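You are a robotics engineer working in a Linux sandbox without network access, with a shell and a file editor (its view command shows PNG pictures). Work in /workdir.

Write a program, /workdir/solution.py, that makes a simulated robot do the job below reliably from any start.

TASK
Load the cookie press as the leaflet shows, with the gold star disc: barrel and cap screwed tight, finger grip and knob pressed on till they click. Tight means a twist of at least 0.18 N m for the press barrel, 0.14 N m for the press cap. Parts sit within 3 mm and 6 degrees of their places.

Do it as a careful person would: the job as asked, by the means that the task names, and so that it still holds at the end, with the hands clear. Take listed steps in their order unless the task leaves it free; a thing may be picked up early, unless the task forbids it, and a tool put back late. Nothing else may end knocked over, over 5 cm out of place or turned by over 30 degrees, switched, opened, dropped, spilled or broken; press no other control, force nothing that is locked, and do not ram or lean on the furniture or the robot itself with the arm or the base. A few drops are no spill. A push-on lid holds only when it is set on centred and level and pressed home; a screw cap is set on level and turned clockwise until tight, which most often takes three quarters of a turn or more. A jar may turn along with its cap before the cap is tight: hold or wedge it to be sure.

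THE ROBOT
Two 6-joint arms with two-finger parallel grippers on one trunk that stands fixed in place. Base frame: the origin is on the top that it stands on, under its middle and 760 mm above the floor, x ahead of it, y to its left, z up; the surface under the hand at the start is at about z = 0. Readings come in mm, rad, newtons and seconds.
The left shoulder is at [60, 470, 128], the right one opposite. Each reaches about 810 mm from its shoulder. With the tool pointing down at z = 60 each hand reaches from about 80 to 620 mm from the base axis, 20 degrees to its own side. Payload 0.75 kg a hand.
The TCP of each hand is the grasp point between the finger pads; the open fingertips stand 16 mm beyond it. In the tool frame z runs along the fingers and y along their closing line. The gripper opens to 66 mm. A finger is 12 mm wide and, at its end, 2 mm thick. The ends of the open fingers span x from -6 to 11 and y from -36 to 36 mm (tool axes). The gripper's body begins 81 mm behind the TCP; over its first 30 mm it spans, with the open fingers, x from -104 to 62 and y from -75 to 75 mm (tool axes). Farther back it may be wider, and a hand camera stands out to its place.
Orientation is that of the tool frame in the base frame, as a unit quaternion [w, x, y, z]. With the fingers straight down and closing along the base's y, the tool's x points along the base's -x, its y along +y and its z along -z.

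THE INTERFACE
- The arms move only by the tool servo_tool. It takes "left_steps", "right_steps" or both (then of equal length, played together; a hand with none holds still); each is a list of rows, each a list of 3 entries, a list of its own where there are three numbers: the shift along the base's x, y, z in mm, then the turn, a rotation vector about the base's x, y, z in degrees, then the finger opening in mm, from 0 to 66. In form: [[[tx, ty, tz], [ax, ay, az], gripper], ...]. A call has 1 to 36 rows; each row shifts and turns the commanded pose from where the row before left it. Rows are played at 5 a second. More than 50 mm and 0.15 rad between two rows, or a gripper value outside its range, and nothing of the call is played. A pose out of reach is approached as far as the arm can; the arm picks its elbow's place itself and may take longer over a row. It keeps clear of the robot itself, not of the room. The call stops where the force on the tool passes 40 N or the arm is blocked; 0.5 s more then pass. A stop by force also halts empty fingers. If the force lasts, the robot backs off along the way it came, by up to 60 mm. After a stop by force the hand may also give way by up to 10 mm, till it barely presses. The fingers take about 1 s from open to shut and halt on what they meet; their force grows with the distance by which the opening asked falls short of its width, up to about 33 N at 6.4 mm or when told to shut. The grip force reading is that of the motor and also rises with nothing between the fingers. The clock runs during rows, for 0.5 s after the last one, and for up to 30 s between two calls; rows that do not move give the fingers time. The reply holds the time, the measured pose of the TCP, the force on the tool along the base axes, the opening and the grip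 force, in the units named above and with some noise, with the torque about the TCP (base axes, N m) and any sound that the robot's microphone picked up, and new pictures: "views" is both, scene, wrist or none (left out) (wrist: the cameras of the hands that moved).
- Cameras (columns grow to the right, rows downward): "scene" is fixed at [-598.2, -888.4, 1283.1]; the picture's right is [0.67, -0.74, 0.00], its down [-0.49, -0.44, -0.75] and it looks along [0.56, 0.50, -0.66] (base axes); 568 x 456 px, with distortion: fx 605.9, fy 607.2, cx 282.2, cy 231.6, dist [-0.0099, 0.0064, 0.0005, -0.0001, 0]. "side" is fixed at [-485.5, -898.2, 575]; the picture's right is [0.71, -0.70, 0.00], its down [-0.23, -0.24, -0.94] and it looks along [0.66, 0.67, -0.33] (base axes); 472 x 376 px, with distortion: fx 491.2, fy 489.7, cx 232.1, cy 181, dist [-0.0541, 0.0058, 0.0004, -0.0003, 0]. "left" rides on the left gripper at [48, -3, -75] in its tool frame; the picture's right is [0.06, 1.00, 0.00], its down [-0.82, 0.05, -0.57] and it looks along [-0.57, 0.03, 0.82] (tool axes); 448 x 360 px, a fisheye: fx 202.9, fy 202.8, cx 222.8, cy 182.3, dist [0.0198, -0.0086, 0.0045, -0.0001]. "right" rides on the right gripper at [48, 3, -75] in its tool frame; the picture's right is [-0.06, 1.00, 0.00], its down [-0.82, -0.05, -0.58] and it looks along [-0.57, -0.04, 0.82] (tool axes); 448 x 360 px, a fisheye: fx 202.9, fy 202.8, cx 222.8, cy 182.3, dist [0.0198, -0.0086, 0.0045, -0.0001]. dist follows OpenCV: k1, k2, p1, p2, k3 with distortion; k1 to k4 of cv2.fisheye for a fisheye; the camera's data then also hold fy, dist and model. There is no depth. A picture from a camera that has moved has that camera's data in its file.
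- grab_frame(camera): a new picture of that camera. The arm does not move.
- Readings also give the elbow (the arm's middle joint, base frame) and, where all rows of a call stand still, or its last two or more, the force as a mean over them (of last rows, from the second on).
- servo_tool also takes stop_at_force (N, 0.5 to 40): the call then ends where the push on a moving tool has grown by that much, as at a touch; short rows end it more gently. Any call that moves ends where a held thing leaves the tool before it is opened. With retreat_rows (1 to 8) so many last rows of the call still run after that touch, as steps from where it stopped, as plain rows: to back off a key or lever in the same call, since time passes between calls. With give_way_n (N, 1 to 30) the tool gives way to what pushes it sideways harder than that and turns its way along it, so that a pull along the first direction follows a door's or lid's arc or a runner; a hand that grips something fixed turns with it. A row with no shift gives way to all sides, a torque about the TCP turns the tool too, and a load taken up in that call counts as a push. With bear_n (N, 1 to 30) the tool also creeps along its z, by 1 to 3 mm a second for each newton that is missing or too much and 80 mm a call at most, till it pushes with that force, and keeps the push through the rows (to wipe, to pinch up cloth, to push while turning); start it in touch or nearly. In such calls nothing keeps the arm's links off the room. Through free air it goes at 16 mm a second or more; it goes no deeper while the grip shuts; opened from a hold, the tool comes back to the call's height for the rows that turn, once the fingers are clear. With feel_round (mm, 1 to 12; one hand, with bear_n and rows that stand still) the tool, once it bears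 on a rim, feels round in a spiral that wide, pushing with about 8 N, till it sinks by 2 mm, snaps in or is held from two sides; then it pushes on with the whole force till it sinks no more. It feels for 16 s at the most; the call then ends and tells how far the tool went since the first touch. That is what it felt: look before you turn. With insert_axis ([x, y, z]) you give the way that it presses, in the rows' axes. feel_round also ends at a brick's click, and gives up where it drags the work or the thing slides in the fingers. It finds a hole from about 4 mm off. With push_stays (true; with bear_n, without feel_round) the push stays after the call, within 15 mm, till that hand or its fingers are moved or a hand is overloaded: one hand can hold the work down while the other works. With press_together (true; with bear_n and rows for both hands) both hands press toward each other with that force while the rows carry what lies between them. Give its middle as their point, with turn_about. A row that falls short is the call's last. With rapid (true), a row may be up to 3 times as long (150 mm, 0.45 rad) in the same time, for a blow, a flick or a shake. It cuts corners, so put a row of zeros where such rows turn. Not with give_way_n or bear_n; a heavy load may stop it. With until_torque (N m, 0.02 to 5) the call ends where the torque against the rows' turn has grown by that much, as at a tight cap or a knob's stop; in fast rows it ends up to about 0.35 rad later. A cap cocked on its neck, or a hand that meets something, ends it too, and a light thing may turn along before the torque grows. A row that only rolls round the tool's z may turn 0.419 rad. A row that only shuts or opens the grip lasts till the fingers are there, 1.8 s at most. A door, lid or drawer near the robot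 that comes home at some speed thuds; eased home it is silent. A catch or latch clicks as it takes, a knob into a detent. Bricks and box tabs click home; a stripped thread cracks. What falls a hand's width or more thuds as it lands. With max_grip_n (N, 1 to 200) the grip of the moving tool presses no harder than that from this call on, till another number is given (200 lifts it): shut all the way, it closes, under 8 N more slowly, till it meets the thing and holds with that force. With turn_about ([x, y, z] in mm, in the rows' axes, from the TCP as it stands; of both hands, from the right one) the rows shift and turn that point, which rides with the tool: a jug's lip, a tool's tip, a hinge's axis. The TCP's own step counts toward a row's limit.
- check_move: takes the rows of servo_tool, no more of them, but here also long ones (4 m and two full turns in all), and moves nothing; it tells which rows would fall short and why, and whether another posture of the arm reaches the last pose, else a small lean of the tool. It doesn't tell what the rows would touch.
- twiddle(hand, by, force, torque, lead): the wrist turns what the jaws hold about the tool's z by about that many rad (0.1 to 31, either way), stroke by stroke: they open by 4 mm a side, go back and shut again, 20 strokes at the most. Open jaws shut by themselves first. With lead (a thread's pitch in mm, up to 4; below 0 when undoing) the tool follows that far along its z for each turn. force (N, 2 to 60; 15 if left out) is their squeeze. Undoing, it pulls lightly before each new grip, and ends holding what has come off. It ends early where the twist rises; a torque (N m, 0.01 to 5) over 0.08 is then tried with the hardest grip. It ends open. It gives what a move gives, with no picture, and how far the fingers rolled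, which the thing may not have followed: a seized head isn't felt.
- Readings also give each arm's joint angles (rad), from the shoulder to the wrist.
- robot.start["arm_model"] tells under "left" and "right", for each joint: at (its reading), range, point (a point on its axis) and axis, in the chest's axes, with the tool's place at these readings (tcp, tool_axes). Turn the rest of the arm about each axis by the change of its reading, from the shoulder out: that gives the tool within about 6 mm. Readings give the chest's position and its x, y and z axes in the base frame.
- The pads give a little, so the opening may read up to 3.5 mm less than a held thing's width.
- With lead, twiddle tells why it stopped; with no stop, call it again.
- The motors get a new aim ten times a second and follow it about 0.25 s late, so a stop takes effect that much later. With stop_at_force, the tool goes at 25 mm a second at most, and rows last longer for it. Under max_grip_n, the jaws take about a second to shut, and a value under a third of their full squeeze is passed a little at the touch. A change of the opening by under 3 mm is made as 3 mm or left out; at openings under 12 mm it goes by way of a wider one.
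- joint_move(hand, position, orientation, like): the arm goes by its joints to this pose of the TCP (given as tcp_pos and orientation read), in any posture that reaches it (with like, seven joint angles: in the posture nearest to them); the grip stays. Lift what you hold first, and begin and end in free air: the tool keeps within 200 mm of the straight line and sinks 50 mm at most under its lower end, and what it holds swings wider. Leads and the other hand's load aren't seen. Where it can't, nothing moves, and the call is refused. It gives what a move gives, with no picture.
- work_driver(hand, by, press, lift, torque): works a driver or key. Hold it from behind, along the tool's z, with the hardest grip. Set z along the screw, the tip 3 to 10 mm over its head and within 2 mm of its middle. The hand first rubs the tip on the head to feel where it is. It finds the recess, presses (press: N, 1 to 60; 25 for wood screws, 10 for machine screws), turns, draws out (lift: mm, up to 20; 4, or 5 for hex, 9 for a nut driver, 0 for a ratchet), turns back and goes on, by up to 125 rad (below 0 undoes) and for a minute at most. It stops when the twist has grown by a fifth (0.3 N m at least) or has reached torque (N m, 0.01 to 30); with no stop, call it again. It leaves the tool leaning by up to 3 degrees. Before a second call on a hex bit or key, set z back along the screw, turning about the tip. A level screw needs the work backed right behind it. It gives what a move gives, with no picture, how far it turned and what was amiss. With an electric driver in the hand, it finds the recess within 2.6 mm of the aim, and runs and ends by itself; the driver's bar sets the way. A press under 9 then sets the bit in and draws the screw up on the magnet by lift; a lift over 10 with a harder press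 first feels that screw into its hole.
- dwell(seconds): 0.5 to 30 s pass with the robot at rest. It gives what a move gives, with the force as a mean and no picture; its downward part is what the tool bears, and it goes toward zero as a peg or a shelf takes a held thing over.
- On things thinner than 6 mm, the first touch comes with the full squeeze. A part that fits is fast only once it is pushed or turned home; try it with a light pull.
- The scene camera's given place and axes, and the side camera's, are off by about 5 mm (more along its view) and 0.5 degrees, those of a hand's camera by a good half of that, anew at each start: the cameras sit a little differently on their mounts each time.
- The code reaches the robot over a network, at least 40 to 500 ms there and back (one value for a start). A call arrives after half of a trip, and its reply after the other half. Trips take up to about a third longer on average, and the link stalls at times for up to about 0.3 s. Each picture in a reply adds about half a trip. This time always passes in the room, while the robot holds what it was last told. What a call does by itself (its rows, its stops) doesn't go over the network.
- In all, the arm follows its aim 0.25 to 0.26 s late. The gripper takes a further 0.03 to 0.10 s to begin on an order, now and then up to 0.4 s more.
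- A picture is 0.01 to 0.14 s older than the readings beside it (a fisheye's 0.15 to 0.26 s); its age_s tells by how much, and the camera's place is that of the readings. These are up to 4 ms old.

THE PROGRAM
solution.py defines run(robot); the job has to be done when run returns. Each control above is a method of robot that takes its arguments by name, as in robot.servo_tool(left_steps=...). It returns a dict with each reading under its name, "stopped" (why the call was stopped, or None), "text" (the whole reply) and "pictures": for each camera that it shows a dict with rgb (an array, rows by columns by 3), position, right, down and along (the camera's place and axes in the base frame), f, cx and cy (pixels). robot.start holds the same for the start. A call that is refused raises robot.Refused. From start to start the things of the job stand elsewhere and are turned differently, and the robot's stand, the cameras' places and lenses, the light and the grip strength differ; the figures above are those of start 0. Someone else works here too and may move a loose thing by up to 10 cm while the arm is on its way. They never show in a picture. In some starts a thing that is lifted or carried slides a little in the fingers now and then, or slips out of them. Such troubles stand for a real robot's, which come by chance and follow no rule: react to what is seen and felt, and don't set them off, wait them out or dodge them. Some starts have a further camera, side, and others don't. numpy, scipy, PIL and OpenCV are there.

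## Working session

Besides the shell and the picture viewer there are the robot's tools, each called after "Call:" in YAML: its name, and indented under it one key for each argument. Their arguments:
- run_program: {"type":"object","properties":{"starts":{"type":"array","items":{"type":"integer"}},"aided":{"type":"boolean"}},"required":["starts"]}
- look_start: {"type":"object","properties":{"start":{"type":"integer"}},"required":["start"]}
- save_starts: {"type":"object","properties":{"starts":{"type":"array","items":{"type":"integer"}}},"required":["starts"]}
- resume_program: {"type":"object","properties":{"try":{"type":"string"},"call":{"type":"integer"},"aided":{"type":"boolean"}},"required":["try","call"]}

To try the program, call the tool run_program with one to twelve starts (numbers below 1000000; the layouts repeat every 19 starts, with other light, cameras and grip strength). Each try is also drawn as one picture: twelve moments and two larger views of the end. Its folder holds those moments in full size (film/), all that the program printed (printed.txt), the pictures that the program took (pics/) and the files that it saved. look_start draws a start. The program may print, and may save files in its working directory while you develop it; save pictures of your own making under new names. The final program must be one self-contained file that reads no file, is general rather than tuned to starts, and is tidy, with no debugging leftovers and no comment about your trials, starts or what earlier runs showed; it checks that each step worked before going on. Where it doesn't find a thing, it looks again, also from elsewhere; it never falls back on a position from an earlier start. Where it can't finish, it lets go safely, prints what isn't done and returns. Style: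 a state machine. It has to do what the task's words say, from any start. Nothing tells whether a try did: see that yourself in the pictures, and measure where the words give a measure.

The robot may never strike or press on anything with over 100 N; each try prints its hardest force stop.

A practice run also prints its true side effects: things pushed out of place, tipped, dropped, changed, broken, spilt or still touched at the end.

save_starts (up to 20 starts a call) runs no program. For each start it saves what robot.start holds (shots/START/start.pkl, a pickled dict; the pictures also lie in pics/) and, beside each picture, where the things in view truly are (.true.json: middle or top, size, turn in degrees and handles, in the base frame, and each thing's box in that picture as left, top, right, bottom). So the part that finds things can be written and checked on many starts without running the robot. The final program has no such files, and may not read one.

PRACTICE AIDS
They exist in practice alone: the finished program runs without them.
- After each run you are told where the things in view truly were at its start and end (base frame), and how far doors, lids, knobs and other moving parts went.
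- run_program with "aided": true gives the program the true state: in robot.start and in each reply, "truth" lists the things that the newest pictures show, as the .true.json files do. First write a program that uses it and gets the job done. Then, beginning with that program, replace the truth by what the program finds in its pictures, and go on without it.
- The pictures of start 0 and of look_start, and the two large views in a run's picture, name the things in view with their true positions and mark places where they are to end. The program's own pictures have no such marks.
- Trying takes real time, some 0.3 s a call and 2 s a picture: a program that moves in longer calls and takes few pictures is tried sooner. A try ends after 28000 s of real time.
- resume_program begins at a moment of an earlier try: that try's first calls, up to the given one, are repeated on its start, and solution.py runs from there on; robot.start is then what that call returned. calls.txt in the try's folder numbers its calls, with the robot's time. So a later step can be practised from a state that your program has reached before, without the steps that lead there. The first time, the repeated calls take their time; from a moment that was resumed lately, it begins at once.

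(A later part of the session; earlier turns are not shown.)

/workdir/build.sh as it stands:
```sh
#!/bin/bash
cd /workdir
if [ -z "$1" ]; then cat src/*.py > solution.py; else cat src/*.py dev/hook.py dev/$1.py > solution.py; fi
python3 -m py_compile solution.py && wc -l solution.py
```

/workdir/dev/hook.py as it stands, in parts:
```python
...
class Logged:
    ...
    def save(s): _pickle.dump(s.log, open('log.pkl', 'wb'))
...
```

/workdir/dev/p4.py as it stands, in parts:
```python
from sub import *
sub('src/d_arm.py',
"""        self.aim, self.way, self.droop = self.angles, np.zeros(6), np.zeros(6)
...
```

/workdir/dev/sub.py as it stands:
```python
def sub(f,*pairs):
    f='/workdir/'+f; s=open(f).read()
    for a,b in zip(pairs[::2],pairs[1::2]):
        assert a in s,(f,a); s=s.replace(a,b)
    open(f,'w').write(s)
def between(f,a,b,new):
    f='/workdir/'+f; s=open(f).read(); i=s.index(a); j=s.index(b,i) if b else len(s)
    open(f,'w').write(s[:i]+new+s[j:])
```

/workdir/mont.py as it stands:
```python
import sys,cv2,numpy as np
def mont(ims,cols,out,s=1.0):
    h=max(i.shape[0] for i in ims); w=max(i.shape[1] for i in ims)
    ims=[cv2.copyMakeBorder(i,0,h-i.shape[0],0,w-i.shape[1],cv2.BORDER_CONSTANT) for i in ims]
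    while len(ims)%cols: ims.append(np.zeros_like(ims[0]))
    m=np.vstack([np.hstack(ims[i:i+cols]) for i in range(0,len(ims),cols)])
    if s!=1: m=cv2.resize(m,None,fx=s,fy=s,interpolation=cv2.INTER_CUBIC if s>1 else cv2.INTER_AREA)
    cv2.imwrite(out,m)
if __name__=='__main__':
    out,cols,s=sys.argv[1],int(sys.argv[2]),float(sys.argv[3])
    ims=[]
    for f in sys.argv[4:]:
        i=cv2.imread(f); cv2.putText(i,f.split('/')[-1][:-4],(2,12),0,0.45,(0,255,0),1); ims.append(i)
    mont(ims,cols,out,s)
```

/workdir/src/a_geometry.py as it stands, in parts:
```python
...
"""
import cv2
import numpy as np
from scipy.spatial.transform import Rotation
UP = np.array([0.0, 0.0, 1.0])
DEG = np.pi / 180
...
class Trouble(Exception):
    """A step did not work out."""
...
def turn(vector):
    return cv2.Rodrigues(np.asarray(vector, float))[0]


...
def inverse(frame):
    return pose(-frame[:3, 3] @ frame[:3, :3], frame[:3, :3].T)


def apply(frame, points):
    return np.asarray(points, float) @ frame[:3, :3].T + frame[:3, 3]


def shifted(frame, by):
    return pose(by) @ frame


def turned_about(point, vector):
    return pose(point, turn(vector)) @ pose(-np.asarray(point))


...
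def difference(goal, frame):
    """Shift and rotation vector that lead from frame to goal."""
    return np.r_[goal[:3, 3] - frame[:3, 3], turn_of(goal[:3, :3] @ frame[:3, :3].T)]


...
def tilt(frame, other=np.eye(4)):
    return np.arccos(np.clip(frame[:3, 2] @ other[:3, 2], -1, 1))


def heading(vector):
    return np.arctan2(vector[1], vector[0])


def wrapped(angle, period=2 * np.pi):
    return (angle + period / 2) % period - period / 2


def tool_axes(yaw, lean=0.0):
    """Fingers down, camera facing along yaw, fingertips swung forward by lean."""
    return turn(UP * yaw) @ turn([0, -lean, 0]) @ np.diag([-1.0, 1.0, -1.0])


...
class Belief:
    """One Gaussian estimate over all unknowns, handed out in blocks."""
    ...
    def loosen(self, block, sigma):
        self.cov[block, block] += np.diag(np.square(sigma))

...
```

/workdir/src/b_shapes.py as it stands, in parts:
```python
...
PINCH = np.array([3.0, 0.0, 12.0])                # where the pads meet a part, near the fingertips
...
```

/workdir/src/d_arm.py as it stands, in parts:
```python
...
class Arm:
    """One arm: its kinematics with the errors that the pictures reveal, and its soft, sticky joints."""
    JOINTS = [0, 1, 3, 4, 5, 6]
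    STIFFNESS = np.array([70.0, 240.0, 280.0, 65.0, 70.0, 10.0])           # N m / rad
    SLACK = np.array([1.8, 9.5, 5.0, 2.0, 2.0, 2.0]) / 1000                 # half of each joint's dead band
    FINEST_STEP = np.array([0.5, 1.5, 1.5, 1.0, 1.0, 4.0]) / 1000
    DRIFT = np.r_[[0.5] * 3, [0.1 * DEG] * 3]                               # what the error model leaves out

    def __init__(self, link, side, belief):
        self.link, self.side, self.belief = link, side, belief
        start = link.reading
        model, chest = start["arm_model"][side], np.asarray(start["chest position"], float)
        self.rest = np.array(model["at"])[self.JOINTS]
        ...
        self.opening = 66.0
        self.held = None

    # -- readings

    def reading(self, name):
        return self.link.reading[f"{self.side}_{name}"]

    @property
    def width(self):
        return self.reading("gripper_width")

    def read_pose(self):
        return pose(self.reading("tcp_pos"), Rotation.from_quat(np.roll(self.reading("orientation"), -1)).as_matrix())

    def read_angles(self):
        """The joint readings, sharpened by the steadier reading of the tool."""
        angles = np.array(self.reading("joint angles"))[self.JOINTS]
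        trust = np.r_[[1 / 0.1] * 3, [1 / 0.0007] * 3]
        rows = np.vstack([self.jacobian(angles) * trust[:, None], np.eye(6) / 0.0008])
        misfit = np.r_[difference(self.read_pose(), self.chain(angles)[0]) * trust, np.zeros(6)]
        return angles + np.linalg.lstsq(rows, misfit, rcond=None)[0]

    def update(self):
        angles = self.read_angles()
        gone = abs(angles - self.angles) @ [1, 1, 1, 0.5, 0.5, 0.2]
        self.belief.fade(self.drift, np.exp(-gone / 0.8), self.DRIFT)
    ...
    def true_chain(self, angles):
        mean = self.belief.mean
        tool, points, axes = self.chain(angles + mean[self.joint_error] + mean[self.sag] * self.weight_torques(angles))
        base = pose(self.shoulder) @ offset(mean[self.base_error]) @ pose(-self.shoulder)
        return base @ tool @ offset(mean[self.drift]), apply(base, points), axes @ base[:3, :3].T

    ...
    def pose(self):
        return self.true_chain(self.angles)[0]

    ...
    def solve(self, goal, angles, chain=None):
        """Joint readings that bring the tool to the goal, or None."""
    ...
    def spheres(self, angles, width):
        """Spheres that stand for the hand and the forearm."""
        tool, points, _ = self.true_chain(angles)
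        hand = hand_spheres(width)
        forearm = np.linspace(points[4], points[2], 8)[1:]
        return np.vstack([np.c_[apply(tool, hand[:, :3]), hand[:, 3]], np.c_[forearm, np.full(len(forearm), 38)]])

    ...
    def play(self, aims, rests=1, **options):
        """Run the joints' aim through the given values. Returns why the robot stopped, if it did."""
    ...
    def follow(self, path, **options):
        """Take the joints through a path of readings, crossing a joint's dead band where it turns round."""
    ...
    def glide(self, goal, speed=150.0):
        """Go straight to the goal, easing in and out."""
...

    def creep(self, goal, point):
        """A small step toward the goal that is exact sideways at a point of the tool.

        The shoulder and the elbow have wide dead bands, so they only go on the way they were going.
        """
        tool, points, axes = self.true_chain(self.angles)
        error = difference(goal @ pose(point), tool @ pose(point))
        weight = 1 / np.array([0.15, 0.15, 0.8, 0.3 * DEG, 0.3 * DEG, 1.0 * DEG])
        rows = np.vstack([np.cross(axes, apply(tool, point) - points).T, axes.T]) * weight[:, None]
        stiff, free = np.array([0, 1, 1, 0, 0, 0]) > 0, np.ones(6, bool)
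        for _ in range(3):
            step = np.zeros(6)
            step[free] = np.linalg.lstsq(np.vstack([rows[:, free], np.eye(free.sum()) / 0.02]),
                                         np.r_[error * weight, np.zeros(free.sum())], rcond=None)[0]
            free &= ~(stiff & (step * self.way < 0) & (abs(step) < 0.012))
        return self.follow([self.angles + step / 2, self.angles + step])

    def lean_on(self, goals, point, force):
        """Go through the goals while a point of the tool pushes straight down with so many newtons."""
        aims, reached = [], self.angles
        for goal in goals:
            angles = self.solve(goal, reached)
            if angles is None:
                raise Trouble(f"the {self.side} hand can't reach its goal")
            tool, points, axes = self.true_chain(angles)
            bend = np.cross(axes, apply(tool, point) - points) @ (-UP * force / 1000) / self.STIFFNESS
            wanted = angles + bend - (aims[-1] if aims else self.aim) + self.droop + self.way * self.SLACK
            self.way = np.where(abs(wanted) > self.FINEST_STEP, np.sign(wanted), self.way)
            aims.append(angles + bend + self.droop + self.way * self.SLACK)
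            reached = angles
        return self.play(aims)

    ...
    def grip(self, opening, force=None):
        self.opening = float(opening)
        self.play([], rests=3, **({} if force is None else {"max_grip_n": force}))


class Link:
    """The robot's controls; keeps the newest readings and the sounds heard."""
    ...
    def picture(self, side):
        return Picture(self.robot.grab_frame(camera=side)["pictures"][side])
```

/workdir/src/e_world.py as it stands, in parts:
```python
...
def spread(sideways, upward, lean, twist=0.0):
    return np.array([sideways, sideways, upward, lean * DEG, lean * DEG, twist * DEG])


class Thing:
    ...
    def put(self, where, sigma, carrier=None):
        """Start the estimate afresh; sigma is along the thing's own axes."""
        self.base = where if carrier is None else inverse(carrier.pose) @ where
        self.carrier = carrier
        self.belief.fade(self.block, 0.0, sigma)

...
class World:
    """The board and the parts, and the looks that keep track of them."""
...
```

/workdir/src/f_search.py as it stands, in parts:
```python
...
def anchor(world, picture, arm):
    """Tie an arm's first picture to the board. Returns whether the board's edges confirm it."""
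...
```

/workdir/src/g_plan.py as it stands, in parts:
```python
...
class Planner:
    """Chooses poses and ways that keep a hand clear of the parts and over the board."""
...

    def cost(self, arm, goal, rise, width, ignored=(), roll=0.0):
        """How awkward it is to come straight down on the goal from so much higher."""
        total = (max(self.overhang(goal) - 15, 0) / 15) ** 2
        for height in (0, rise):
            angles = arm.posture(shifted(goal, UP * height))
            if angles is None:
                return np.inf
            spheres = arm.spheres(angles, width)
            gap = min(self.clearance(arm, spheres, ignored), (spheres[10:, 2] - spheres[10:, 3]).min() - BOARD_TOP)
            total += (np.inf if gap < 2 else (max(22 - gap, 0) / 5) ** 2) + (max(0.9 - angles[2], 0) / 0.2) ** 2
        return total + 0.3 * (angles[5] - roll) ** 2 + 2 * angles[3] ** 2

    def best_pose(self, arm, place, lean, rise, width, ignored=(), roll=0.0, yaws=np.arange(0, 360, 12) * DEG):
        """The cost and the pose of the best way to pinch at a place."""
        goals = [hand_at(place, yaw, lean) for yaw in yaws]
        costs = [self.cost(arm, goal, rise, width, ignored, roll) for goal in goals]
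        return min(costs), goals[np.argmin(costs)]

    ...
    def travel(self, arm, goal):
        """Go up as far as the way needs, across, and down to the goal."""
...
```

View /workdir/v/b.png

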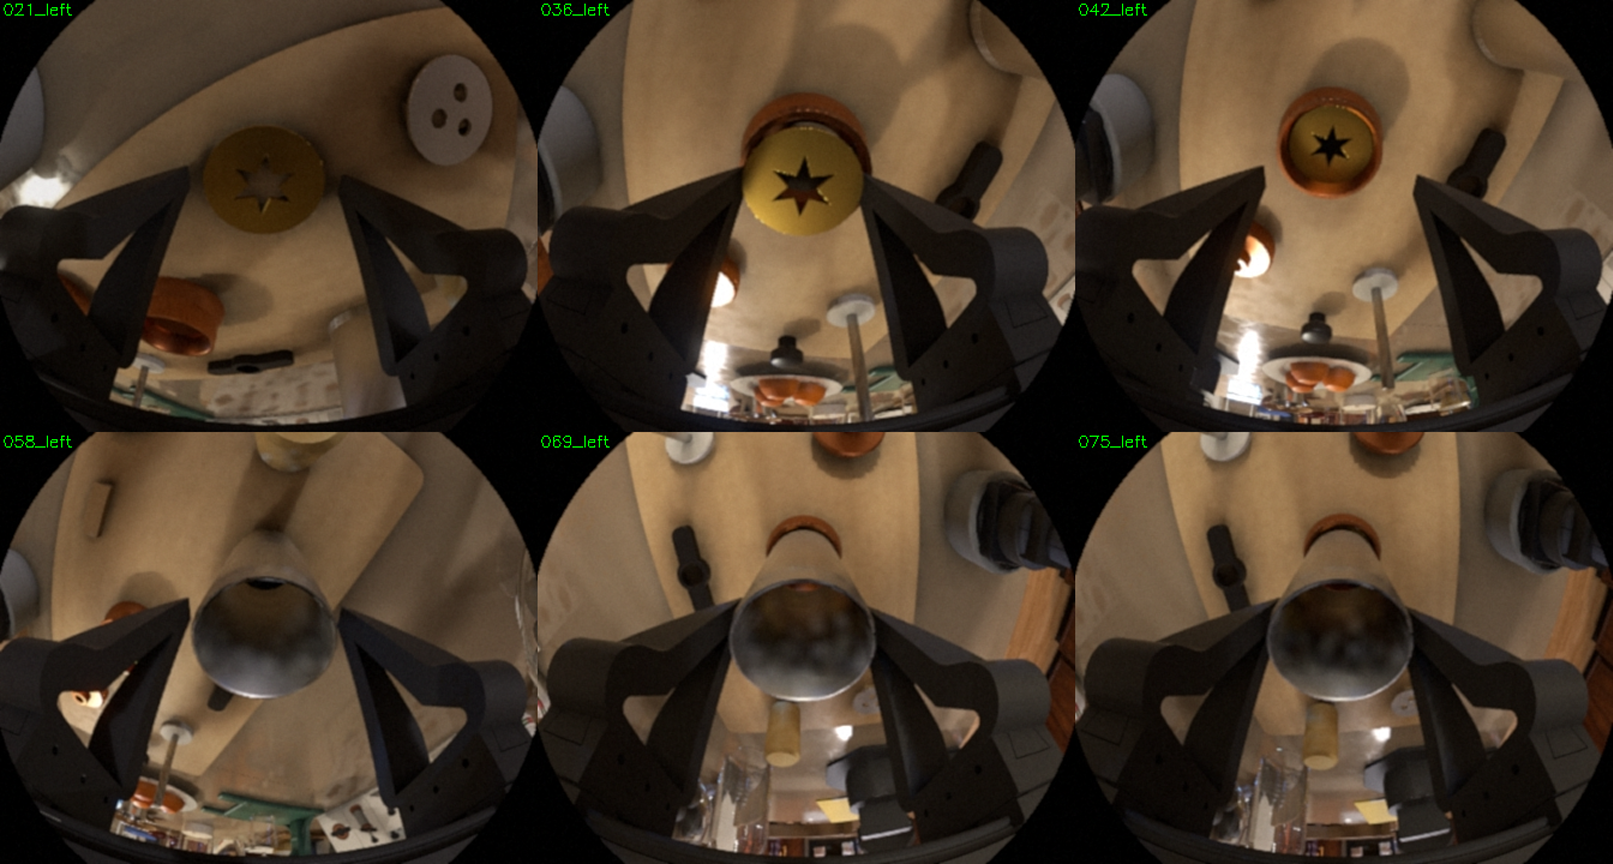

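```bash
cd /workdir/dev; cat > p5.py <<'E'
from sub import *
between('src/d_arm.py','    def creep(','    def lean_on(','''    def creep(self, goal, point):
        """A small step toward the goal that is exact sideways at a point of the tool.

        The shoulder and the elbow have wide dead bands, so they turn round only where that pays.
        """
        tool, points, axes = self.true_chain(self.angles)
        weight = 1 / np.array([0.15, 0.15, 0.4, 0.4 * DEG, 0.4 * DEG, 1.0 * DEG])
        rows = np.vstack([np.cross(axes, apply(tool, point) - points).T, axes.T]) * weight[:, None]
        error = difference(goal @ pose(point), tool @ pose(point)) * [0.8, 0.8, 1, 1, 1, 1]
        rows, wanted = np.vstack([rows, np.eye(6) / 0.02]), np.r_[error * weight, np.zeros(6)]
        steps = [np.linalg.lstsq(rows * [1, shoulder, elbow, 1, 1, 1], wanted, rcond=None)[0].round(6)
                 for shoulder in (0, 1) for elbow in (0, 1)]
        step = min(steps, key=lambda step: np.sum((rows @ step - wanted) ** 2) + (step * self.way < 0) @ self.TURN_COST)
        way = np.where(step == 0, self.way, np.sign(step))
        self.droop = self.aim - self.way * self.SLACK - self.angles
        aim = self.aim + step + (way - self.way) * self.SLACK * [0.5, 1, 1, 0.5, 0.5, 0.5]
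        self.way = way
        return self.play([aim])

''')
sub('src/d_arm.py','''    DRIFT =''','''    TURN_COST = np.array([0, 12, 8, 0, 0, 0])
    DRIFT =''',
'[1.8, 9.5, 5.0, 2.0, 2.0, 2.0]','[2.2, 9.5, 4.5, 2.2, 2.2, 2.0]',
'''    def read_pose(self):''','''    @property
    def push(self):
        """The upward force on the tool, the joints' friction included."""
        return self.reading("ft_force")[2]

    @property
    def twist(self):
        """The torque against a clockwise turn of the tool."""
        return self.reading("wrist_torque")[2]

    def read_pose(self):''')
E
python3 p5.py; cat > ../src/h_job.py <<'E'
# ---------------------------------------------------------------- the job

State = Enum("State", "BEGIN SURVEY PLAN PICK CARRY DROP SCREW PRESS CHECK RECOVER END")

# An opening on the way home: a height on the held part has to pass a height on another thing's axis.
Gate = namedtuple("Gate", "thing height lead depth")

# One picture of the leaflet. The part is pinched at the height hold, where it is so wide, and ends at
# the height seat on what takes it.
Step = namedtuple("Step", "part onto seat hold width squeeze leans gates ending effort")


def leaflet(w):
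    upright, leaning = (0, 10), (0, 10, 20, 30, 40)
    return [
        Step(w.star, w.foot, 12, 2, 49, 20, leaning[:3], [Gate(w.foot, 30.5, 0, 0)], State.DROP, 0),
        Step(w.barrel, w.foot, 14, 58, 50, 200, (0,), [Gate(w.foot, 27, 0, 2.5)], State.SCREW, 0.18),
        Step(w.dough, w.barrel, 0, 70, 42, 5, upright, [Gate(w.barrel, 115, 0, 63)], State.DROP, 0),
        Step(w.plunger, w.barrel, 78, 70, 9.4, 200, leaning, [Gate(w.barrel, 115, 0, 34)], State.DROP, 0),
        Step(w.cap, w.barrel, 101, 23, 21.7, 200, leaning[:4],
             [Gate(w.plunger, 107.7, 15, 30), Gate(w.barrel, 115, 0, 2.5)], State.SCREW, 0.14),
        Step(w.grip, w.cap, 16, 7, 32, 200, leaning[:3],
             [Gate(w.plunger, 107.7, 0, 15), Gate(w.cap, 28, 0, 1.5)], State.PRESS, 30),
        Step(w.knob, w.plunger, 96, 23, 35, 200, leaning, [Gate(w.plunger, 107.7, 0, 1.5)], State.PRESS, 30),
    ]


class Job:
    """The state machine: each state's method does its work and returns the next state."""
    PARKING = {"left": pose([190, 280, 280], tool_axes(-45 * DEG)), "right": pose([240, -300, 230], tool_axes(0))}

    def __init__(self, robot):
        self.link, belief = Link(robot), Belief()
        self.left, self.right = self.link.arms = [Arm(self.link, side, belief) for side in ("left", "right")]
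        self.world = World(self.link, belief)
        self.planner = Planner(self.world)
        self.steps = leaflet(self.world)
        self.arm, self.pick_axes, self.site = self.left, None, None

    @property
    def step(self):
        return self.steps[0]

    def run(self):
        state = State.BEGIN
        while state is not State.END:
            state = getattr(self, state.name.lower())()

    # -- states

    def begin(self):
        start = self.left.pose
        self.left.glide(shifted(start, UP * max(0, 370 - start[2, 3])))
        self.right.glide(self.PARKING["right"])
        self.left.glide(pose([200, 250, 370], tool_axes(0)))
        return State.SURVEY

    def survey(self):
        raise NotImplementedError

    def plan(self):
        if not self.steps:
            return State.END
        step, planner = self.step, self.planner
        stack = [part for part in self.world.parts if part.known and np.linalg.norm((part.place - step.onto.place)[:2]) < 10]
        first, last = step.gates[0], step.gates[-1]
        low = apply(last.thing.pose, UP * (last.height - last.lead - last.depth + step.hold))
        rise = apply(first.thing.pose, UP * (first.height + step.hold + 20))[2] - low[2]
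        yaws = np.arange(0, 360, 12) * DEG
        pick_yaws = yaws if isinstance(step.part.shape, Lathe) else (
            heading(step.part.pose[:3, 0]) + np.array([-15, 0, 15, 165, 180, 195]) * DEG)
        offers = []
        for lean in np.array(step.leans) * DEG:
            picking, pick = planner.best_pose(self.left, apply(step.part.pose, UP * step.hold), lean, 50, pick_yaws, [step.part])
            if picking < np.inf:
                placing, site = planner.best_pose(self.left, low, lean, rise, yaws, stack,
                                                  2.7 * (step.ending is State.SCREW and lean == 0))
                offers.append((picking + placing + (lean / (15 * DEG)) ** 2, pick, site))
        _, pick, self.site = min(offers, key=lambda offer: offer[0])
        self.pick_axes = pick[:3, :3]
        return State.PICK

    def pick(self):
        step, arm, part = self.step, self.arm, self.step.part

        def over(height):
            return pose(apply(part.pose, UP * step.hold) + UP * height, self.pick_axes) @ pose(-PINCH)

        top = part.shape.height - step.hold + 5
        self.planner.travel(arm, over(top + 40))
        part.loosen(spread(3, 0, 0))
        self.look()
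        arm.glide(over(top + 8), 80)
        self.look()
        self.sink(over, PINCH, 0.0, 7.0)
        self.look()
        arm.grip(0, step.squeeze)
        if abs(arm.width - step.width) > 4:
            raise Trouble(f"the fingers missed the {part.name}")
        relative = inverse(arm.pose) @ part.pose
        relative[1, 3] -= apply(relative, UP * step.hold)[1]
        part.put(arm.pose @ relative, spread(0.7, 0.7, 1.5, 3 * isinstance(part.shape, Prism)), arm)
        arm.held = part
        self.look()
        arm.glide(shifted(arm.pose, UP * 30), 80)
        part.loosen(spread(0.5, 0.5, 1))
        self.look()
        return State.CARRY

    def carry(self):
        step, arm = self.step, self.arm
        first = step.gates[0]
        self.planner.travel(arm, self.through(first, first.lead + 30))
        self.world.foot.loosen(spread(2, 0, 0))
        step.part.loosen(spread(0.5, 0.5, 1))
        self.look()
        for gate in step.gates:
            self.thread(gate)
        return step.ending

    def drop(self):
        self.let_go()
        return State.CHECK

    def screw(self):
        raise NotImplementedError

    def press(self):
        raise NotImplementedError

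    def check(self):
        self.arm.glide(shifted(self.arm.pose, UP * 20))
        self.look()
        self.steps.pop(0)
        return State.PLAN

    # -- what the states are made of

    def look(self):
        return self.world.absorb(self.link.picture(self.arm.side), self.arm)

    def lead_point(self, gate):
        return apply(self.arm.held.relative, UP * gate.lead)

    def through(self, gate, above):
        """The tool's pose that has the held part upright and so high over the gate."""
        axes = turn(np.cross((self.site @ self.arm.held.relative)[:3, 2], UP)) @ self.site[:3, :3]
        return pose(apply(gate.thing.pose, UP * gate.height) + UP * above - axes @ self.lead_point(gate), axes)

    def sink(self, over, point, end, stride, wander=1.0):
        """Feel the way down the line over(height), keeping to it. Returns whether something is in the way."""
        arm, level, stalled = self.arm, 3.0, 0.0
        for _ in range(150):
            miss = arm.miss(over(0), point)
            height = -miss[2]
            if height < end + 0.6:
                return False
            step = min(stride, height - end) * (1.0 if np.hypot(*miss[:2]) < wander else 0.2)
            arm.creep(over(height - step), point)
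            sunk = height + arm.miss(over(0), point)[2]
            stalled = max(0.0, stalled + step - 2 * sunk)
            if arm.push > level + 3 or stalled > 12:
                return True
            if sunk > 0.7 * step:
                level = max(level, (level + arm.push) / 2)
        return True

    def thread(self, gate):
        """Lower the held part through a gate; where it lands on the rim, lift it and try again."""
        arm = self.arm

        def over(height):
            return self.through(gate, height)

        for _ in range(8):
            point = self.lead_point(gate)
            if -arm.miss(over(0), point)[2] > 16:
                arm.glide(over(12), 60)
            self.look()
            self.sink(over, point, 4.0, 3.0, 1.5)
            self.look()
            point = self.lead_point(gate)
            if not self.sink(over, point, -min(gate.depth, 4.0), 1.3, 0.6):
                self.sink(over, point, -gate.depth, 4.0, 1.5)
                return
            arm.glide(over(7), 40)
        raise Trouble(f"the {arm.held.name} doesn't go onto the {gate.thing.name}")

    def let_go(self):
        step, arm = self.step, self.arm
        arm.grip(min(66, step.width + 25))
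        arm.held = None
        step.part.put(step.onto.pose @ pose(UP * step.seat), spread(0.8, 1.5, 1.5, 0), step.onto)
        arm.glide(shifted(arm.pose, UP * (step.part.shape.height - step.hold + 12)), 60)
        arm.opening = 66.0


def run(robot):
    Job(robot).run()
E
cat > p6.py <<'E'
from sub import *
sub('src/a_geometry.py','import cv2\n','from collections import namedtuple\nfrom enum import Enum\n\nimport cv2\n')
sub('src/g_plan.py','def cost(self, arm, goal, rise, width, ignored=(), roll=0.0):','def cost(self, arm, goal, rise, ignored, roll):',
'arm.spheres(angles, width)\n            gap','arm.spheres(angles, 66)\n            gap',
'def best_pose(self, arm, place, lean, rise, width, ignored=(), roll=0.0, yaws=np.arange(0, 360, 12) * DEG):','def best_pose(self, arm, place, lean, rise, yaws, ignored, roll=0.0):',
'rise, width, ignored, roll)','rise, ignored, roll)')
E
python3 p6.py
cat > trace.py <<'E'
OUT = open('dbg.txt', 'w')
def note(*a): print(*a, file=OUT, flush=True)
NAMES={'baking board':'board','cookie press foot':'foot','star disc':'star','clover disc':'clover','press barrel':'barrel','dough log':'dough','press plunger':'plunger','press cap':'cap','finger grip':'grip','plunger knob':'knob'}
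TRUE = {}
def put_truth(w, T, sig=3):
    b=T['board']; B=pose([b['centre'][0],b['centre'][1],0],turn(UP*b['yaw']*DEG)); M=w.board.pose
    if abs(wrapped(difference(M,B)[5]))>2: B=B@pose(axes=turn(UP*np.pi))
    for k,t in T.items():
        if k!='board': th=getattr(w,k); th.put(M@inverse(B)@pose([t['centre'][0],t['centre'][1],th.rest],turn(UP*t['yaw']*DEG)),spread(sig,.1,.05,2*(k=='grip')))
def fmt(v, n=1): return '[' + ' '.join('%.*f' % (n, x) for x in v) + ']'
def instrument(job, robot):
    def truth():
        for n,k,r in robot.log[-1:]:
            for t in r.get('truth',[]):
                if t['name'] in NAMES: TRUE[NAMES[t['name']]] = t
    def key(t): return [k for k in NAMES.values() if getattr(job.world, k) is t][0]
    def show(t, ag):
        s = '%s %s t%.1f a%.2f' % (key(t), fmt(t.place), tilt(t.pose)/DEG, ag.get(t, -1))
        T = TRUE.get(key(t))
        return s + (' (true %s y%d t%d)' % (fmt(np.r_[T['centre'][:2], T['foot_top_z'][0]], 0), T['yaw'], T['tilt']) if T else '')
    def state(tag, *a):
        r = job.link.reading; arm = job.arm
        extra = {k: v for k, v in r.items() if not k.startswith(('left_','right_','chest','left j','right j')) and k not in ('text','time','truth','pictures','stopped')}
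        note(len(robot.log)-1, tag, *a, 'F', fmt(arm.reading('ft_force')), 'Tz %.2f w %.1f' % (arm.twist, arm.width), r['stopped'] or '', extra or '')
    job.note_state = state; job.truth = truth
    absorb = job.world.absorb
    def absorb2(picture, arm, *a, **k):
        ag = absorb(picture, arm, *a, **k); truth()
        things = [job.step.part] + ([job.step.gates[-1].thing] if job.step.part.carrier is not None else []) if job.steps else []
        note(len(robot.log)-1, 'look', *[show(t, ag) for t in things if t.known], *['LOW %s %.2f' % (key(t), v) for t, v in ag.items() if v < .35 and t not in (-1, 1)],
             'rel ' + fmt(np.r_[arm.held.relative[:3, 3], arm.held.relative[:2, 2] / DEG]) if arm.held else '')
        return ag
    job.world.absorb = absorb2
    for arm in job.link.arms:
        def wrap(arm, creep=arm.creep, glide=arm.glide, grip=arm.grip):
            def creep2(goal, point):
                r = creep(goal, point); state('  creep', 'z %.1f' % apply(arm.pose, point)[2], fmt(arm.miss(goal, point))); return r
            def glide2(goal, *a):
                glide(goal, *a); state('  glide', fmt(arm.pose[:3, 3], 0), fmt(arm.miss(goal, PINCH)))
            def grip2(*a):
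                grip(*a); state('  grip', *a, 'force %.1f' % arm.reading('gripper_force'))
            arm.creep, arm.glide, arm.grip = creep2, glide2, grip2
        wrap(arm)
    for s in State:
        name = s.name.lower()
        if hasattr(job, name):
            def wrap2(f, name=name):
                def g(*a):
                    note('==', name, job.step.part.name if job.steps else '', 't %.0f' % job.link.reading['time']); return f(*a)
                return g
            setattr(job, name, wrap2(getattr(job, name)))
E
cat trace.py > e9.py; cat >> e9.py <<'E'
class Dev(Job):
    def survey(self):
        L, w = self.left, self.world
        L.glide(pose([210, 130, 320], tool_axes(0)))
        pic = self.link.picture('left'); anchor(w, pic, L); self.truth(); put_truth(w, TRUE, 5); w.absorb(pic, L)
        L.glide(pose([260, 40, 240], tool_axes(0))); self.look()
        return State.PLAN
    def screw(self):
        L, gate = self.arm, self.step.gates[-1]; pt = self.lead_point(gate)
        over = lambda h: self.through(gate, h)
        self.sink(over, pt, -20, 1.5); self.look()
        g = L.pose; centre = apply(g, pt); q0 = L.angles[5]; ang = 0
        def at(a): return shifted(turned_about(centre, -UP*a) @ g, UP*(apply(L.pose, pt)[2]-centre[2]))
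        L.droop = self.free
        for stroke in range(3):
            while L.angles[5] > -2.7:
                L.lean_on([at(ang+.075), at(ang+.15)], pt, 4 if stroke < 2 else 15); ang += .15
                self.note_state('screw %.2f lag %.3f' % (ang, ang-(q0-L.angles[5])), fmt(apply(L.pose, pt)-centre), round(tilt(L.pose@inverse(g))/DEG,1))
                if round(ang/.15) % 6 == 0: self.link.picture('left'); self.truth(); note('   true', *[(TRUE[k]['centre'], TRUE[k]['yaw'], TRUE[k]['tilt']) for k in ('foot', 'barrel')])
                if L.twist > .4 or apply(L.pose, pt)[2] < 22 or L.width < 45: break
            L.lean_on([at(q0-L.angles[5])]*2, pt, 0); L.grip(66)
            if stroke == 2 or ang < 4: break
            L.follow([L.solve(at(a), np.r_[L.angles[:5], q0-a]) for a in np.linspace(ang, 0, 45)[1:]]); ang = 0; self.note_state('back', fmt(apply(L.pose, pt)-centre))
            L.creep(at(0), pt); L.grip(0)
        L.held = None; L.glide(shifted(L.pose, UP*80)); self.link.picture('left')
        return State.END
    def thread(self, gate):
        super().thread(gate); self.free = self.arm.droop
def run(robot):
    robot = Logged(robot)
    try:
        job = Dev(robot); instrument(job, robot); job.run()
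    finally:
        robot.save()
E
cd ..; ./build.sh e9
```

```text
1345 solution.py
```

Call:
run_program:
  starts: [3]
  aided: true

```text
start 3: the program crashed; ended at 219 s after 185 calls; force stops 0; side effects: press barrel is still touched; picture: runs/011_start3/film.png
truly, at the start (base frame, mm): cookie press foot middle [188.0, 47.0, 26.0], turned -85.0 degrees; star disc middle [116.0, 141.0, 21.0], turned -85.0 degrees; dough log middle [222.0, 250.0, 51.0], turned -85.0 degrees; press plunger middle [278.0, -72.0, 66.0], turned -85.0 degrees; press barrel middle [259.0, 168.0, 70.0], turned -85.0 degrees; press cap middle [147.0, -67.0, 26.0], turned -85.0 degrees; finger grip middle [293.0, 55.0, 18.0], turned -85.0 degrees; plunger knob middle [244.0, -155.0, 28.0], turned -85.0 degrees; wire bail middle [308.0, 406.0, 299.0], turned to 0.0 degrees (shut 0.0, open 115.0); bottle stopper middle [308.0, 406.0, 305.0], turned 24.0 degrees; glass water bottle middle [308.0, 406.0, 153.0], turned 24.0 degrees; orange half middle [350.0, -368.0, 28.0], turned 4.0 degrees; cup of rice middle [332.0, -540.0, 26.0], turned 4.0 degrees; orange half middle [292.0, -407.0, 28.0], turned 4.0 degrees; cream jug middle [498.0, -618.0, 73.0], turned -156.0 degrees; fruit plate middle [310.0, -371.0, 11.0], turned 4.0 degrees
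truly, at the end (base frame, mm): cookie press foot middle [181.0, 44.0, 26.0], turned -87.0 degrees; star disc middle [182.0, 45.0, 25.0], turned -135.0 degrees; dough log middle [222.0, 250.0, 51.0], turned -85.0 degrees; press plunger middle [278.0, -72.0, 66.0], turned -85.0 degrees; press barrel middle [186.0, 50.0, 97.0], turned 58.0 degrees; press cap middle [147.0, -67.0, 26.0], turned -85.0 degrees; finger grip middle [293.0, 55.0, 18.0], turned -85.0 degrees; plunger knob middle [244.0, -155.0, 28.0], turned -85.0 degrees; baking board middle [208.0, 48.0, 10.0], turned -85.0 degrees; clover disc middle [109.0, 231.0, 21.0], turned -85.0 degrees; orange half middle [287.0, -338.0, 28.0], turned 4.0 degrees; orange half middle [292.0, -407.0, 28.0], turned 4.0 degrees; fruit plate middle [310.0, -371.0, 11.0], turned 4.0 degrees; orange half middle [350.0, -368.0, 28.0], turned 4.0 degrees; cup of rice middle [332.0, -540.0, 26.0], turned 4.0 degrees; glass water bottle middle [308.0, 406.0, 153.0], turned 24.0 degrees
truly, parts that move: wire bail turns from 0 (shut) to 115 (open) degrees: 0 at the start, 0 to 0 on the way, 0 at the end
Traceback (most recent call last):
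  File "solution.py", line 1343, in run
    job = Dev(robot); instrument(job, robot); job.run()
                                              ~~~~~~~^^
  File "solution.py", line 1095, in run
    state = getattr(self, state.name.lower())()
  File "solution.py", line 1309, in g
    note('==', name, job.step.part.name if job.steps else '', 't %.0f' % job.link.reading['time']); return f(*a)
                                                                                                           ~^^^^
  File "solution.py", line 1166, in carry
    self.thread(gate)
    ~~~~~~~~~~~^^^^^^
  File "solution.py", line 1339, in thread
    super().thread(gate); self.free = self.arm.droop
    ~~~~~~~~~~~~~~^^^^^^
  File "solution.py", line 1235, in thread
    raise Trouble(f"the {arm.held.name} doesn't go onto the {gate.thing.name}")
<run_path>.Trouble: the barrel doesn't go onto the foot
```

```bash
cd /workdir/runs/011_start3; awk '/== pick barrel/{f=1} f' dbg.txt | cut -c1-200 | head -90; ls pics/*left.png | tr '\n' ' ' | sed 's/pics.//g; s/_left.png//g'
```

```text
== pick barrel t 51
37   glide [191 40 184] [0.1 0.8 -0.1] F [-0.6 -1.6 -3.3] Tz -0.02 w 65.6  
38   glide [262 162 188] [0.4 -1.0 -4.1] F [3.3 -5.3 0.3] Tz 0.00 w 65.6  
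39 look barrel [261.1 163.7 12.0] t0.0 a0.61 (true [259 168 12] y-85 t0) 
40   glide [262 161 152] [0.4 0.6 -0.1] F [-1.2 1.9 1.4] Tz -0.02 w 65.6  
41 look barrel [261.0 163.8 12.0] t0.0 a0.68 (true [259 168 12] y-85 t0) 
42   creep z 132.9 [0.2 0.2 0.1] F [-0.5 0.7 1.1] Tz 0.02 w 65.6  
43   creep z 126.5 [-0.8 0.2 -0.6] F [-0.1 0.1 1.4] Tz -0.01 w 65.6  
44   creep z 119.0 [-0.1 -1.0 0.5] F [0.5 -0.2 2.3] Tz 0.00 w 65.6  
45   creep z 117.5 [-0.2 -0.6 0.1] F [0.2 0.1 2.4] Tz 0.00 w 65.6  
46   creep z 111.1 [0.1 0.5 -0.6] F [0.1 0.2 2.5] Tz -0.03 w 65.6  
47   creep z 103.9 [-0.2 0.2 0.2] F [0.3 0.4 2.7] Tz 0.00 w 65.6  
48   creep z 97.4 [-0.1 0.6 -0.5] F [0.1 0.0 1.7] Tz 0.00 w 65.6  
49   creep z 90.3 [1.0 -0.1 0.2] F [0.1 0.1 1.6] Tz 0.04 w 65.6  
50   creep z 89.4 [0.4 -0.1 -0.5] F [0.6 -0.3 1.9] Tz 0.04 w 65.6  
51   creep z 82.0 [-0.1 -0.7 0.4] F [0.0 0.9 2.4] Tz 0.04 w 65.6  
52   creep z 75.3 [0.1 -1.1 -0.3] F [0.2 -0.5 1.9] Tz -0.02 w 65.6  
53   creep z 73.6 [-0.3 -0.4 0.6] F [-0.7 0.0 2.6] Tz -0.01 w 65.6  
54   creep z 70.0 [-0.1 -0.4 0.1] F [0.4 -0.4 3.4] Tz 0.02 w 65.6  
55 look barrel [260.9 164.1 12.0] t0.0 a0.78 (true [259 168 12] y-85 t0) 
56   grip 0 200 force 28.6 F [-0.4 2.8 3.0] Tz 0.01 w 50.4  
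57 look barrel [260.2 164.2 12.1] t0.1 a0.72 (true [258 167 12] y-85 t0) foot [190.4 42.5 12.0] t0.0 a0.27 (true [180 44 12] y-87 t0) LOW foot 0.27 rel [3.0 0.3 69.5 0.2 -0.2]
58   glide [262 161 108] [-0.1 -0.3 3.9] F [0.7 -0.1 -4.6] Tz -0.04 w 50.4  
59 look barrel [260.1 164.7 38.3] t0.3 a0.72 (true [258 168 38] y-86 t0) foot [190.4 42.5 12.0] t0.0 a0.38 (true [180 44 12] y-87 t0) rel [2.9 0.4 69.5 0.3 -0.3]
== carry barrel t 79
60   glide [261 162 139] [0.6 -0.6 -0.3] F [0.1 -1.0 -3.9] Tz -0.03 w 50.4  
61   glide [192 46 140] [-1.7 -0.1 -1.4] F [-1.1 6.1 -2.6] Tz -0.04 w 50.4  
62 look barrel [191.9 42.2 70.9] t0.8 a0.67 (true [190 47 70] y59 t0) foot [187.9 42.0 12.0] t0.0 a0.43 (true [180 44 12] y-87 t0) rel [3.3 0.9 68.7 0.7 -0.5]
63   glide [189 46 120] [-0.2 0.5 -0.7] F [0.8 0.8 0.5] Tz -0.01 w 50.4  
64 look barrel [188.3 41.0 51.8] t0.3 a0.65 (true [187 47 50] y59 t1) foot [187.8 42.1 12.0] t0.0 a0.39 (true [180 44 12] y-87 t0) rel [3.3 0.9 68.7 0.7 -0.5]
65   creep z 48.8 [0.4 0.8 -0.2] F [-0.6 1.2 0.3] Tz -0.01 w 50.4  
66   creep z 46.3 [1.0 -0.0 -0.4] F [-0.2 -1.0 0.5] Tz 0.02 w 50.4  
67   creep z 43.3 [0.7 0.2 0.0] F [0.0 0.0 -1.1] Tz 0.04 w 50.4  
68 look barrel [187.2 41.7 43.5] t0.0 a0.67 (true [186 48 42] y59 t0) foot [187.7 42.4 12.0] t0.0 a0.33 (true [180 44 12] y-87 t0) LOW foot 0.33 rel [3.4 0.9 68.6 0.7 -0.4]
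69   creep z 41.6 [0.7 -0.7 1.6] F [0.1 1.7 -1.4] Tz 0.01 w 50.4  
70   creep z 41.6 [0.7 -0.7 -0.3] F [-0.9 2.3 -1.3] Tz 0.04 w 50.4  
71   creep z 40.1 [0.8 -1.0 1.3] F [-1.0 0.9 0.2] Tz 0.05 w 50.4  
72   creep z 40.2 [0.6 0.5 -0.4] F [0.0 -0.1 0.3] Tz 0.02 w 50.4  
73   creep z 40.2 [0.6 0.5 -0.3] F [-0.1 0.5 1.2] Tz 0.06 w 50.4  
74   creep z 40.2 [0.6 0.5 -0.3] F [-0.6 0.1 1.4] Tz 0.04 w 50.4  
75   creep z 40.2 [0.5 0.5 -0.3] F [-0.7 -0.5 1.1] Tz 0.02 w 50.4  
76   creep z 40.1 [-0.0 0.9 -0.2] F [-1.9 -0.7 2.9] Tz 0.01 w 50.4  
77   creep z 40.2 [-0.0 0.9 -0.3] F [-0.7 -1.2 1.7] Tz 0.03 w 50.4  
78   creep z 40.1 [-0.0 1.0 -0.2] F [0.6 -6.2 5.9] Tz 0.02 w 50.4  
79   creep z 40.1 [-0.2 -0.1 -0.3] F [-1.2 -0.4 2.9] Tz 0.01 w 50.4  
80   creep z 40.1 [-0.1 -0.1 -1.3] F [0.5 -1.3 6.6] Tz 0.07 w 50.4  
81   glide [189 48 109] [-0.4 -1.8 5.6] F [0.4 -1.8 -4.4] Tz 0.04 w 50.4  
82 look barrel [188.1 44.6 40.2] t0.5 a0.56 (true [187 50 39] y59 t0) foot [187.7 42.3 12.0] t0.0 a0.42 (true [180 44 12] y-87 t0) rel [3.4 0.8 68.6 0.8 -0.3]
83 look barrel [188.1 44.6 40.2] t0.5 a0.59 (true [187 50 39] y59 t0) foot [187.7 42.3 12.0] t0.0 a0.30 (true [180 44 12] y-87 t0) LOW foot 0.30 rel [3.4 0.7 68.6 0.8 -0.3]
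84   creep z 41.4 [-2.1 0.4 -1.5] F [1.3 -6.3 -3.4] Tz 0.03 w 50.4  
85   creep z 41.3 [-0.5 0.1 -0.1] F [0.6 -3.5 -4.2] Tz -0.02 w 50.4  
86   creep z 40.5 [-0.8 -0.2 -0.5] F [1.4 -5.3 -1.3] Tz 0.05 w 50.4  
87   creep z 39.9 [-0.2 -0.5 0.3] F [1.1 -6.2 -2.2] Tz 0.06 w 50.4  
88   creep z 40.0 [-0.2 -0.4 -1.4] F [2.1 -7.5 0.0] Tz 0.02 w 50.4  
89   creep z 40.0 [-0.2 -0.3 -1.3] F [2.5 -4.4 0.0] Tz 0.05 w 50.4  
90   creep z 39.9 [-0.0 0.3 -1.2] F [1.1 -4.5 1.9] Tz 0.01 w 50.4  
91   creep z 39.6 [0.3 0.9 -1.0] F [1.2 -5.7 3.0] Tz 0.03 w 50.4  
92   creep z 39.7 [0.4 1.0 -0.4] F [1.5 -7.0 2.3] Tz -0.03 w 50.4  
93   creep z 39.8 [-0.1 0.1 -0.3] F [-1.4 -3.0 -0.4] Tz -0.04 w 50.4  
94   creep z 39.8 [-0.2 0.2 -1.3] F [1.6 -4.4 4.3] Tz -0.02 w 50.4  
95   creep z 39.8 [-0.1 0.2 -1.3] F [0.6 -2.9 5.1] Tz -0.01 w 50.4  
96   creep z 39.8 [0.0 0.9 -1.3] F [1.4 -3.7 7.3] Tz 0.03 w 50.4  
97   glide [188 48 109] [0.4 -1.8 5.9] F [-0.4 4.2 -1.5] Tz 0.00 w 50.4  
98 look barrel [187.3 45.1 40.0] t1.0 a0.62 (true [186 50 38] y59 t1) foot [187.7 42.3 12.0] t0.0 a0.33 (true [180 44 12] y-87 t0) LOW foot 0.33 rel [3.3 0.7 68.6 0.8 -0.2]
99 look barrel [187.3 45.1 40.0] t1.1 a0.64 (true [186 50 38] y59 t1) foot [187.6 42.3 12.0] t0.0 a0.39 (true [180 44 12] y-87 t0) rel [3.3 0.7 68.6 0.8 -0.2]
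100   creep z 40.1 [0.3 -1.6 -0.4] F [-1.3 3.9 5.0] Tz 0.04 w 50.4  
101   creep z 40.1 [-0.6 0.6 -0.3] F [-1.1 3.3 -0.4] Tz 0.06 w 50.4  
102   creep z 40.1 [-0.3 1.0 -0.2] F [-1.7 2.1 0.0] Tz 0.03 w 50.4  
103   creep z 40.1 [-0.4 1.0 -0.3] F [-0.4 3.1 -0.7] Tz 0.00 w 50.4  
104   creep z 40.0 [-0.2 0.4 -0.2] F [-1.3 3.5 0.4] Tz -0.03 w 50.4  
105   creep z 40.2 [-0.0 0.4 -1.5] F [-0.5 5.3 1.2] Tz -0.03 w 50.4  
106   creep z 40.1 [-0.1 0.4 -1.3] F [-0.4 0.9 2.2] Tz -0.01 w 50.4  
107   creep z 40.1 [-0.1 0.5 -1.3] F [-0.3 0.1 3.1] Tz 0.02 w 50.4  
108   creep z 40.1 [0.0 0.5 -1.3] F [-1.2 4.0 5.6] Tz 0.00 w 50.4  
109   creep z 40.1 [0.0 0.5 -1.3] F [-0.9 2.0 7.0] Tz 0.08 w 50.4  
110   glide [189 48 108] [-0.0 -2.0 6.4] F [1.7 -8.1 1.8] Tz 0.01 w 50.4  
111 look barrel [187.5 44.9 39.7] t0.8 a0.49 (true [186 50 39] y58 t0) foot [187.6 42.2 12.0] t0.0 a0.41 (true [180 44 12] y-87 t0) rel [3.3 0.6 68.6 0.8 -0.2]
112 look barrel [187.5 44.8 39.7] t0.8 a0.51 (true [186 50 39] y58 t0) foot [187.6 42.2 12.0] t0.0 a0.30 (true [180 44 12] y-87 t0) LOW foot 0.30 rel [3.4 0.6 68.6 0.8 -0.1]
113   creep z 39.8 [-0.0 -1.8 -0.3] F [1.1 -3.1 1.3] Tz -0.01 w 50.4  
114   creep z 39.8 [-0.0 -0.1 -0.3] F [1.4 -4.4 2.9] Tz 0.01 w 50.4  
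115   creep z 39.9 [-0.0 0.0 -1.4] F [0.1 -3.1 4.5] Tz 0.04 w 50.4  
116   creep z 39.9 [0.2 0.8 -1.3] F [0.9 -4.4 5.6] Tz 0.06 w 50.4  
117   creep z 39.9 [0.2 0.9 -0.3] F [2.4 -6.1 3.7] Tz 0.04 w 50.4  
118   creep z 39.9 [0.2 0.9 -0.3] F [0.5 -2.9 1.9] Tz -0.01 w 50.4  
119   creep z 39.9 [0.3 0.9 -0.3] F [1.3 -2.4 0.4] Tz 0.02 w 50.4  
120   creep z 39.9 [0.3 0.4 -0.2] F [2.4 -8.0 4.5] Tz 0.04 w 50.4  
121   creep z 39.8 [0.5 0.3 -1.2] F [1.7 -6.0 5.8] Tz 0.05 w 50.4  
122   creep z 39.8 [0.4 0.2 -0.3] F [2.0 -6.2 6.0] Tz 0.01 w 50.4  
123   creep z 39.8 [0.3 0.3 -1.3] F [1.4 -6.7 6.3] Tz 0.02 w 50.4  
124   glide [189 48 108] [0.0 -2.1 6.0] F [-1.2 4.8 -1.2] Tz -0.03 w 50.4  
000 006 009 013 015 020 022 024 028 031 035 044 048 050 067 069 072 076 078 083 100 101 118 119 133 134 149 150 169 170 187 188 202 203 
```

```bash
cd /workdir/runs/011_start3; awk '/== carry star/{f=1} /== pick barrel/{f=0} f' dbg.txt | cut -c1-200; python3 ../../mont.py ../../v/b.png 3 1.0 pics/035_left.png pics/044_left.png pics/083_left.png
```

```text
== carry star disc t 32
21   glide [122 138 86] [-0.4 -0.2 0.1] F [0.3 -0.4 -2.4] Tz -0.02 w 48.6  
22   glide [191 41 85] [0.7 -0.1 0.7] F [-1.7 5.3 -1.4] Tz 0.02 w 48.6  
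23 look star [190.1 43.0 72.1] t1.5 a0.83 (true [188 47 70] y-133 t1) foot [190.5 42.6 12.0] t0.0 a0.67 (true [188 47 12] y-85 t0) rel [2.9 0.0 12.8 -2.1 1.4]
24   glide [192 40 69] [-1.1 0.4 -1.3] F [-0.1 -1.1 1.9] Tz 0.03 w 48.6  
25 look star [191.8 42.2 55.6] t0.4 a0.67 (true [190 46 53] y-133 t3) foot [190.5 42.5 12.0] t0.0 a0.75 (true [188 47 12] y-85 t0) rel [3.0 0.0 12.7 -2.1 1.7]
26   creep z 50.6 [-0.2 -0.4 1.9] F [-0.6 2.8 0.7] Tz -0.01 w 48.6  
27   creep z 49.4 [0.3 0.5 -1.8] F [0.0 -0.8 1.6] Tz 0.04 w 48.6  
28   creep z 46.8 [0.3 0.4 -0.4] F [0.2 -0.9 1.8] Tz 0.03 w 48.6  
29 look star [189.9 42.1 46.9] t0.2 a0.59 (true [188 46 45] y-134 t3) foot [190.4 42.4 12.0] t0.0 a0.71 (true [188 47 12] y-85 t0) rel [3.0 -0.0 12.6 -2.1 1.7]
30   creep z 45.0 [0.3 0.4 0.6] F [0.2 -0.8 2.2] Tz 0.03 w 48.6  
31   creep z 43.7 [0.4 0.3 0.0] F [0.1 0.2 1.3] Tz 0.03 w 48.6  
32   creep z 42.1 [-0.7 -0.1 0.4] F [0.0 -0.3 3.5] Tz 0.02 w 48.6  
== drop star disc t 46
33   grip 66 force 0.0 F [0.1 -0.9 1.0] Tz 0.03 w 65.4  
34   glide [191 41 62] [0.6 -1.4 4.4] F [0.3 -1.4 -2.8] Tz 0.00 w 65.6  
== check star disc t 49
35   glide [191 41 83] [-0.2 0.5 -0.6] F [1.1 -1.6 -3.1] Tz -0.04 w 65.6  
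36 look star [189.6 42.3 23.5] t0.3 a0.52 (true [181 44 24] y-135 t0) foot [190.3 42.3 12.0] t0.0 a0.21 (true [180 44 12] y-87 t0) LOW foot 0.21 
== plan barrel t 51
```

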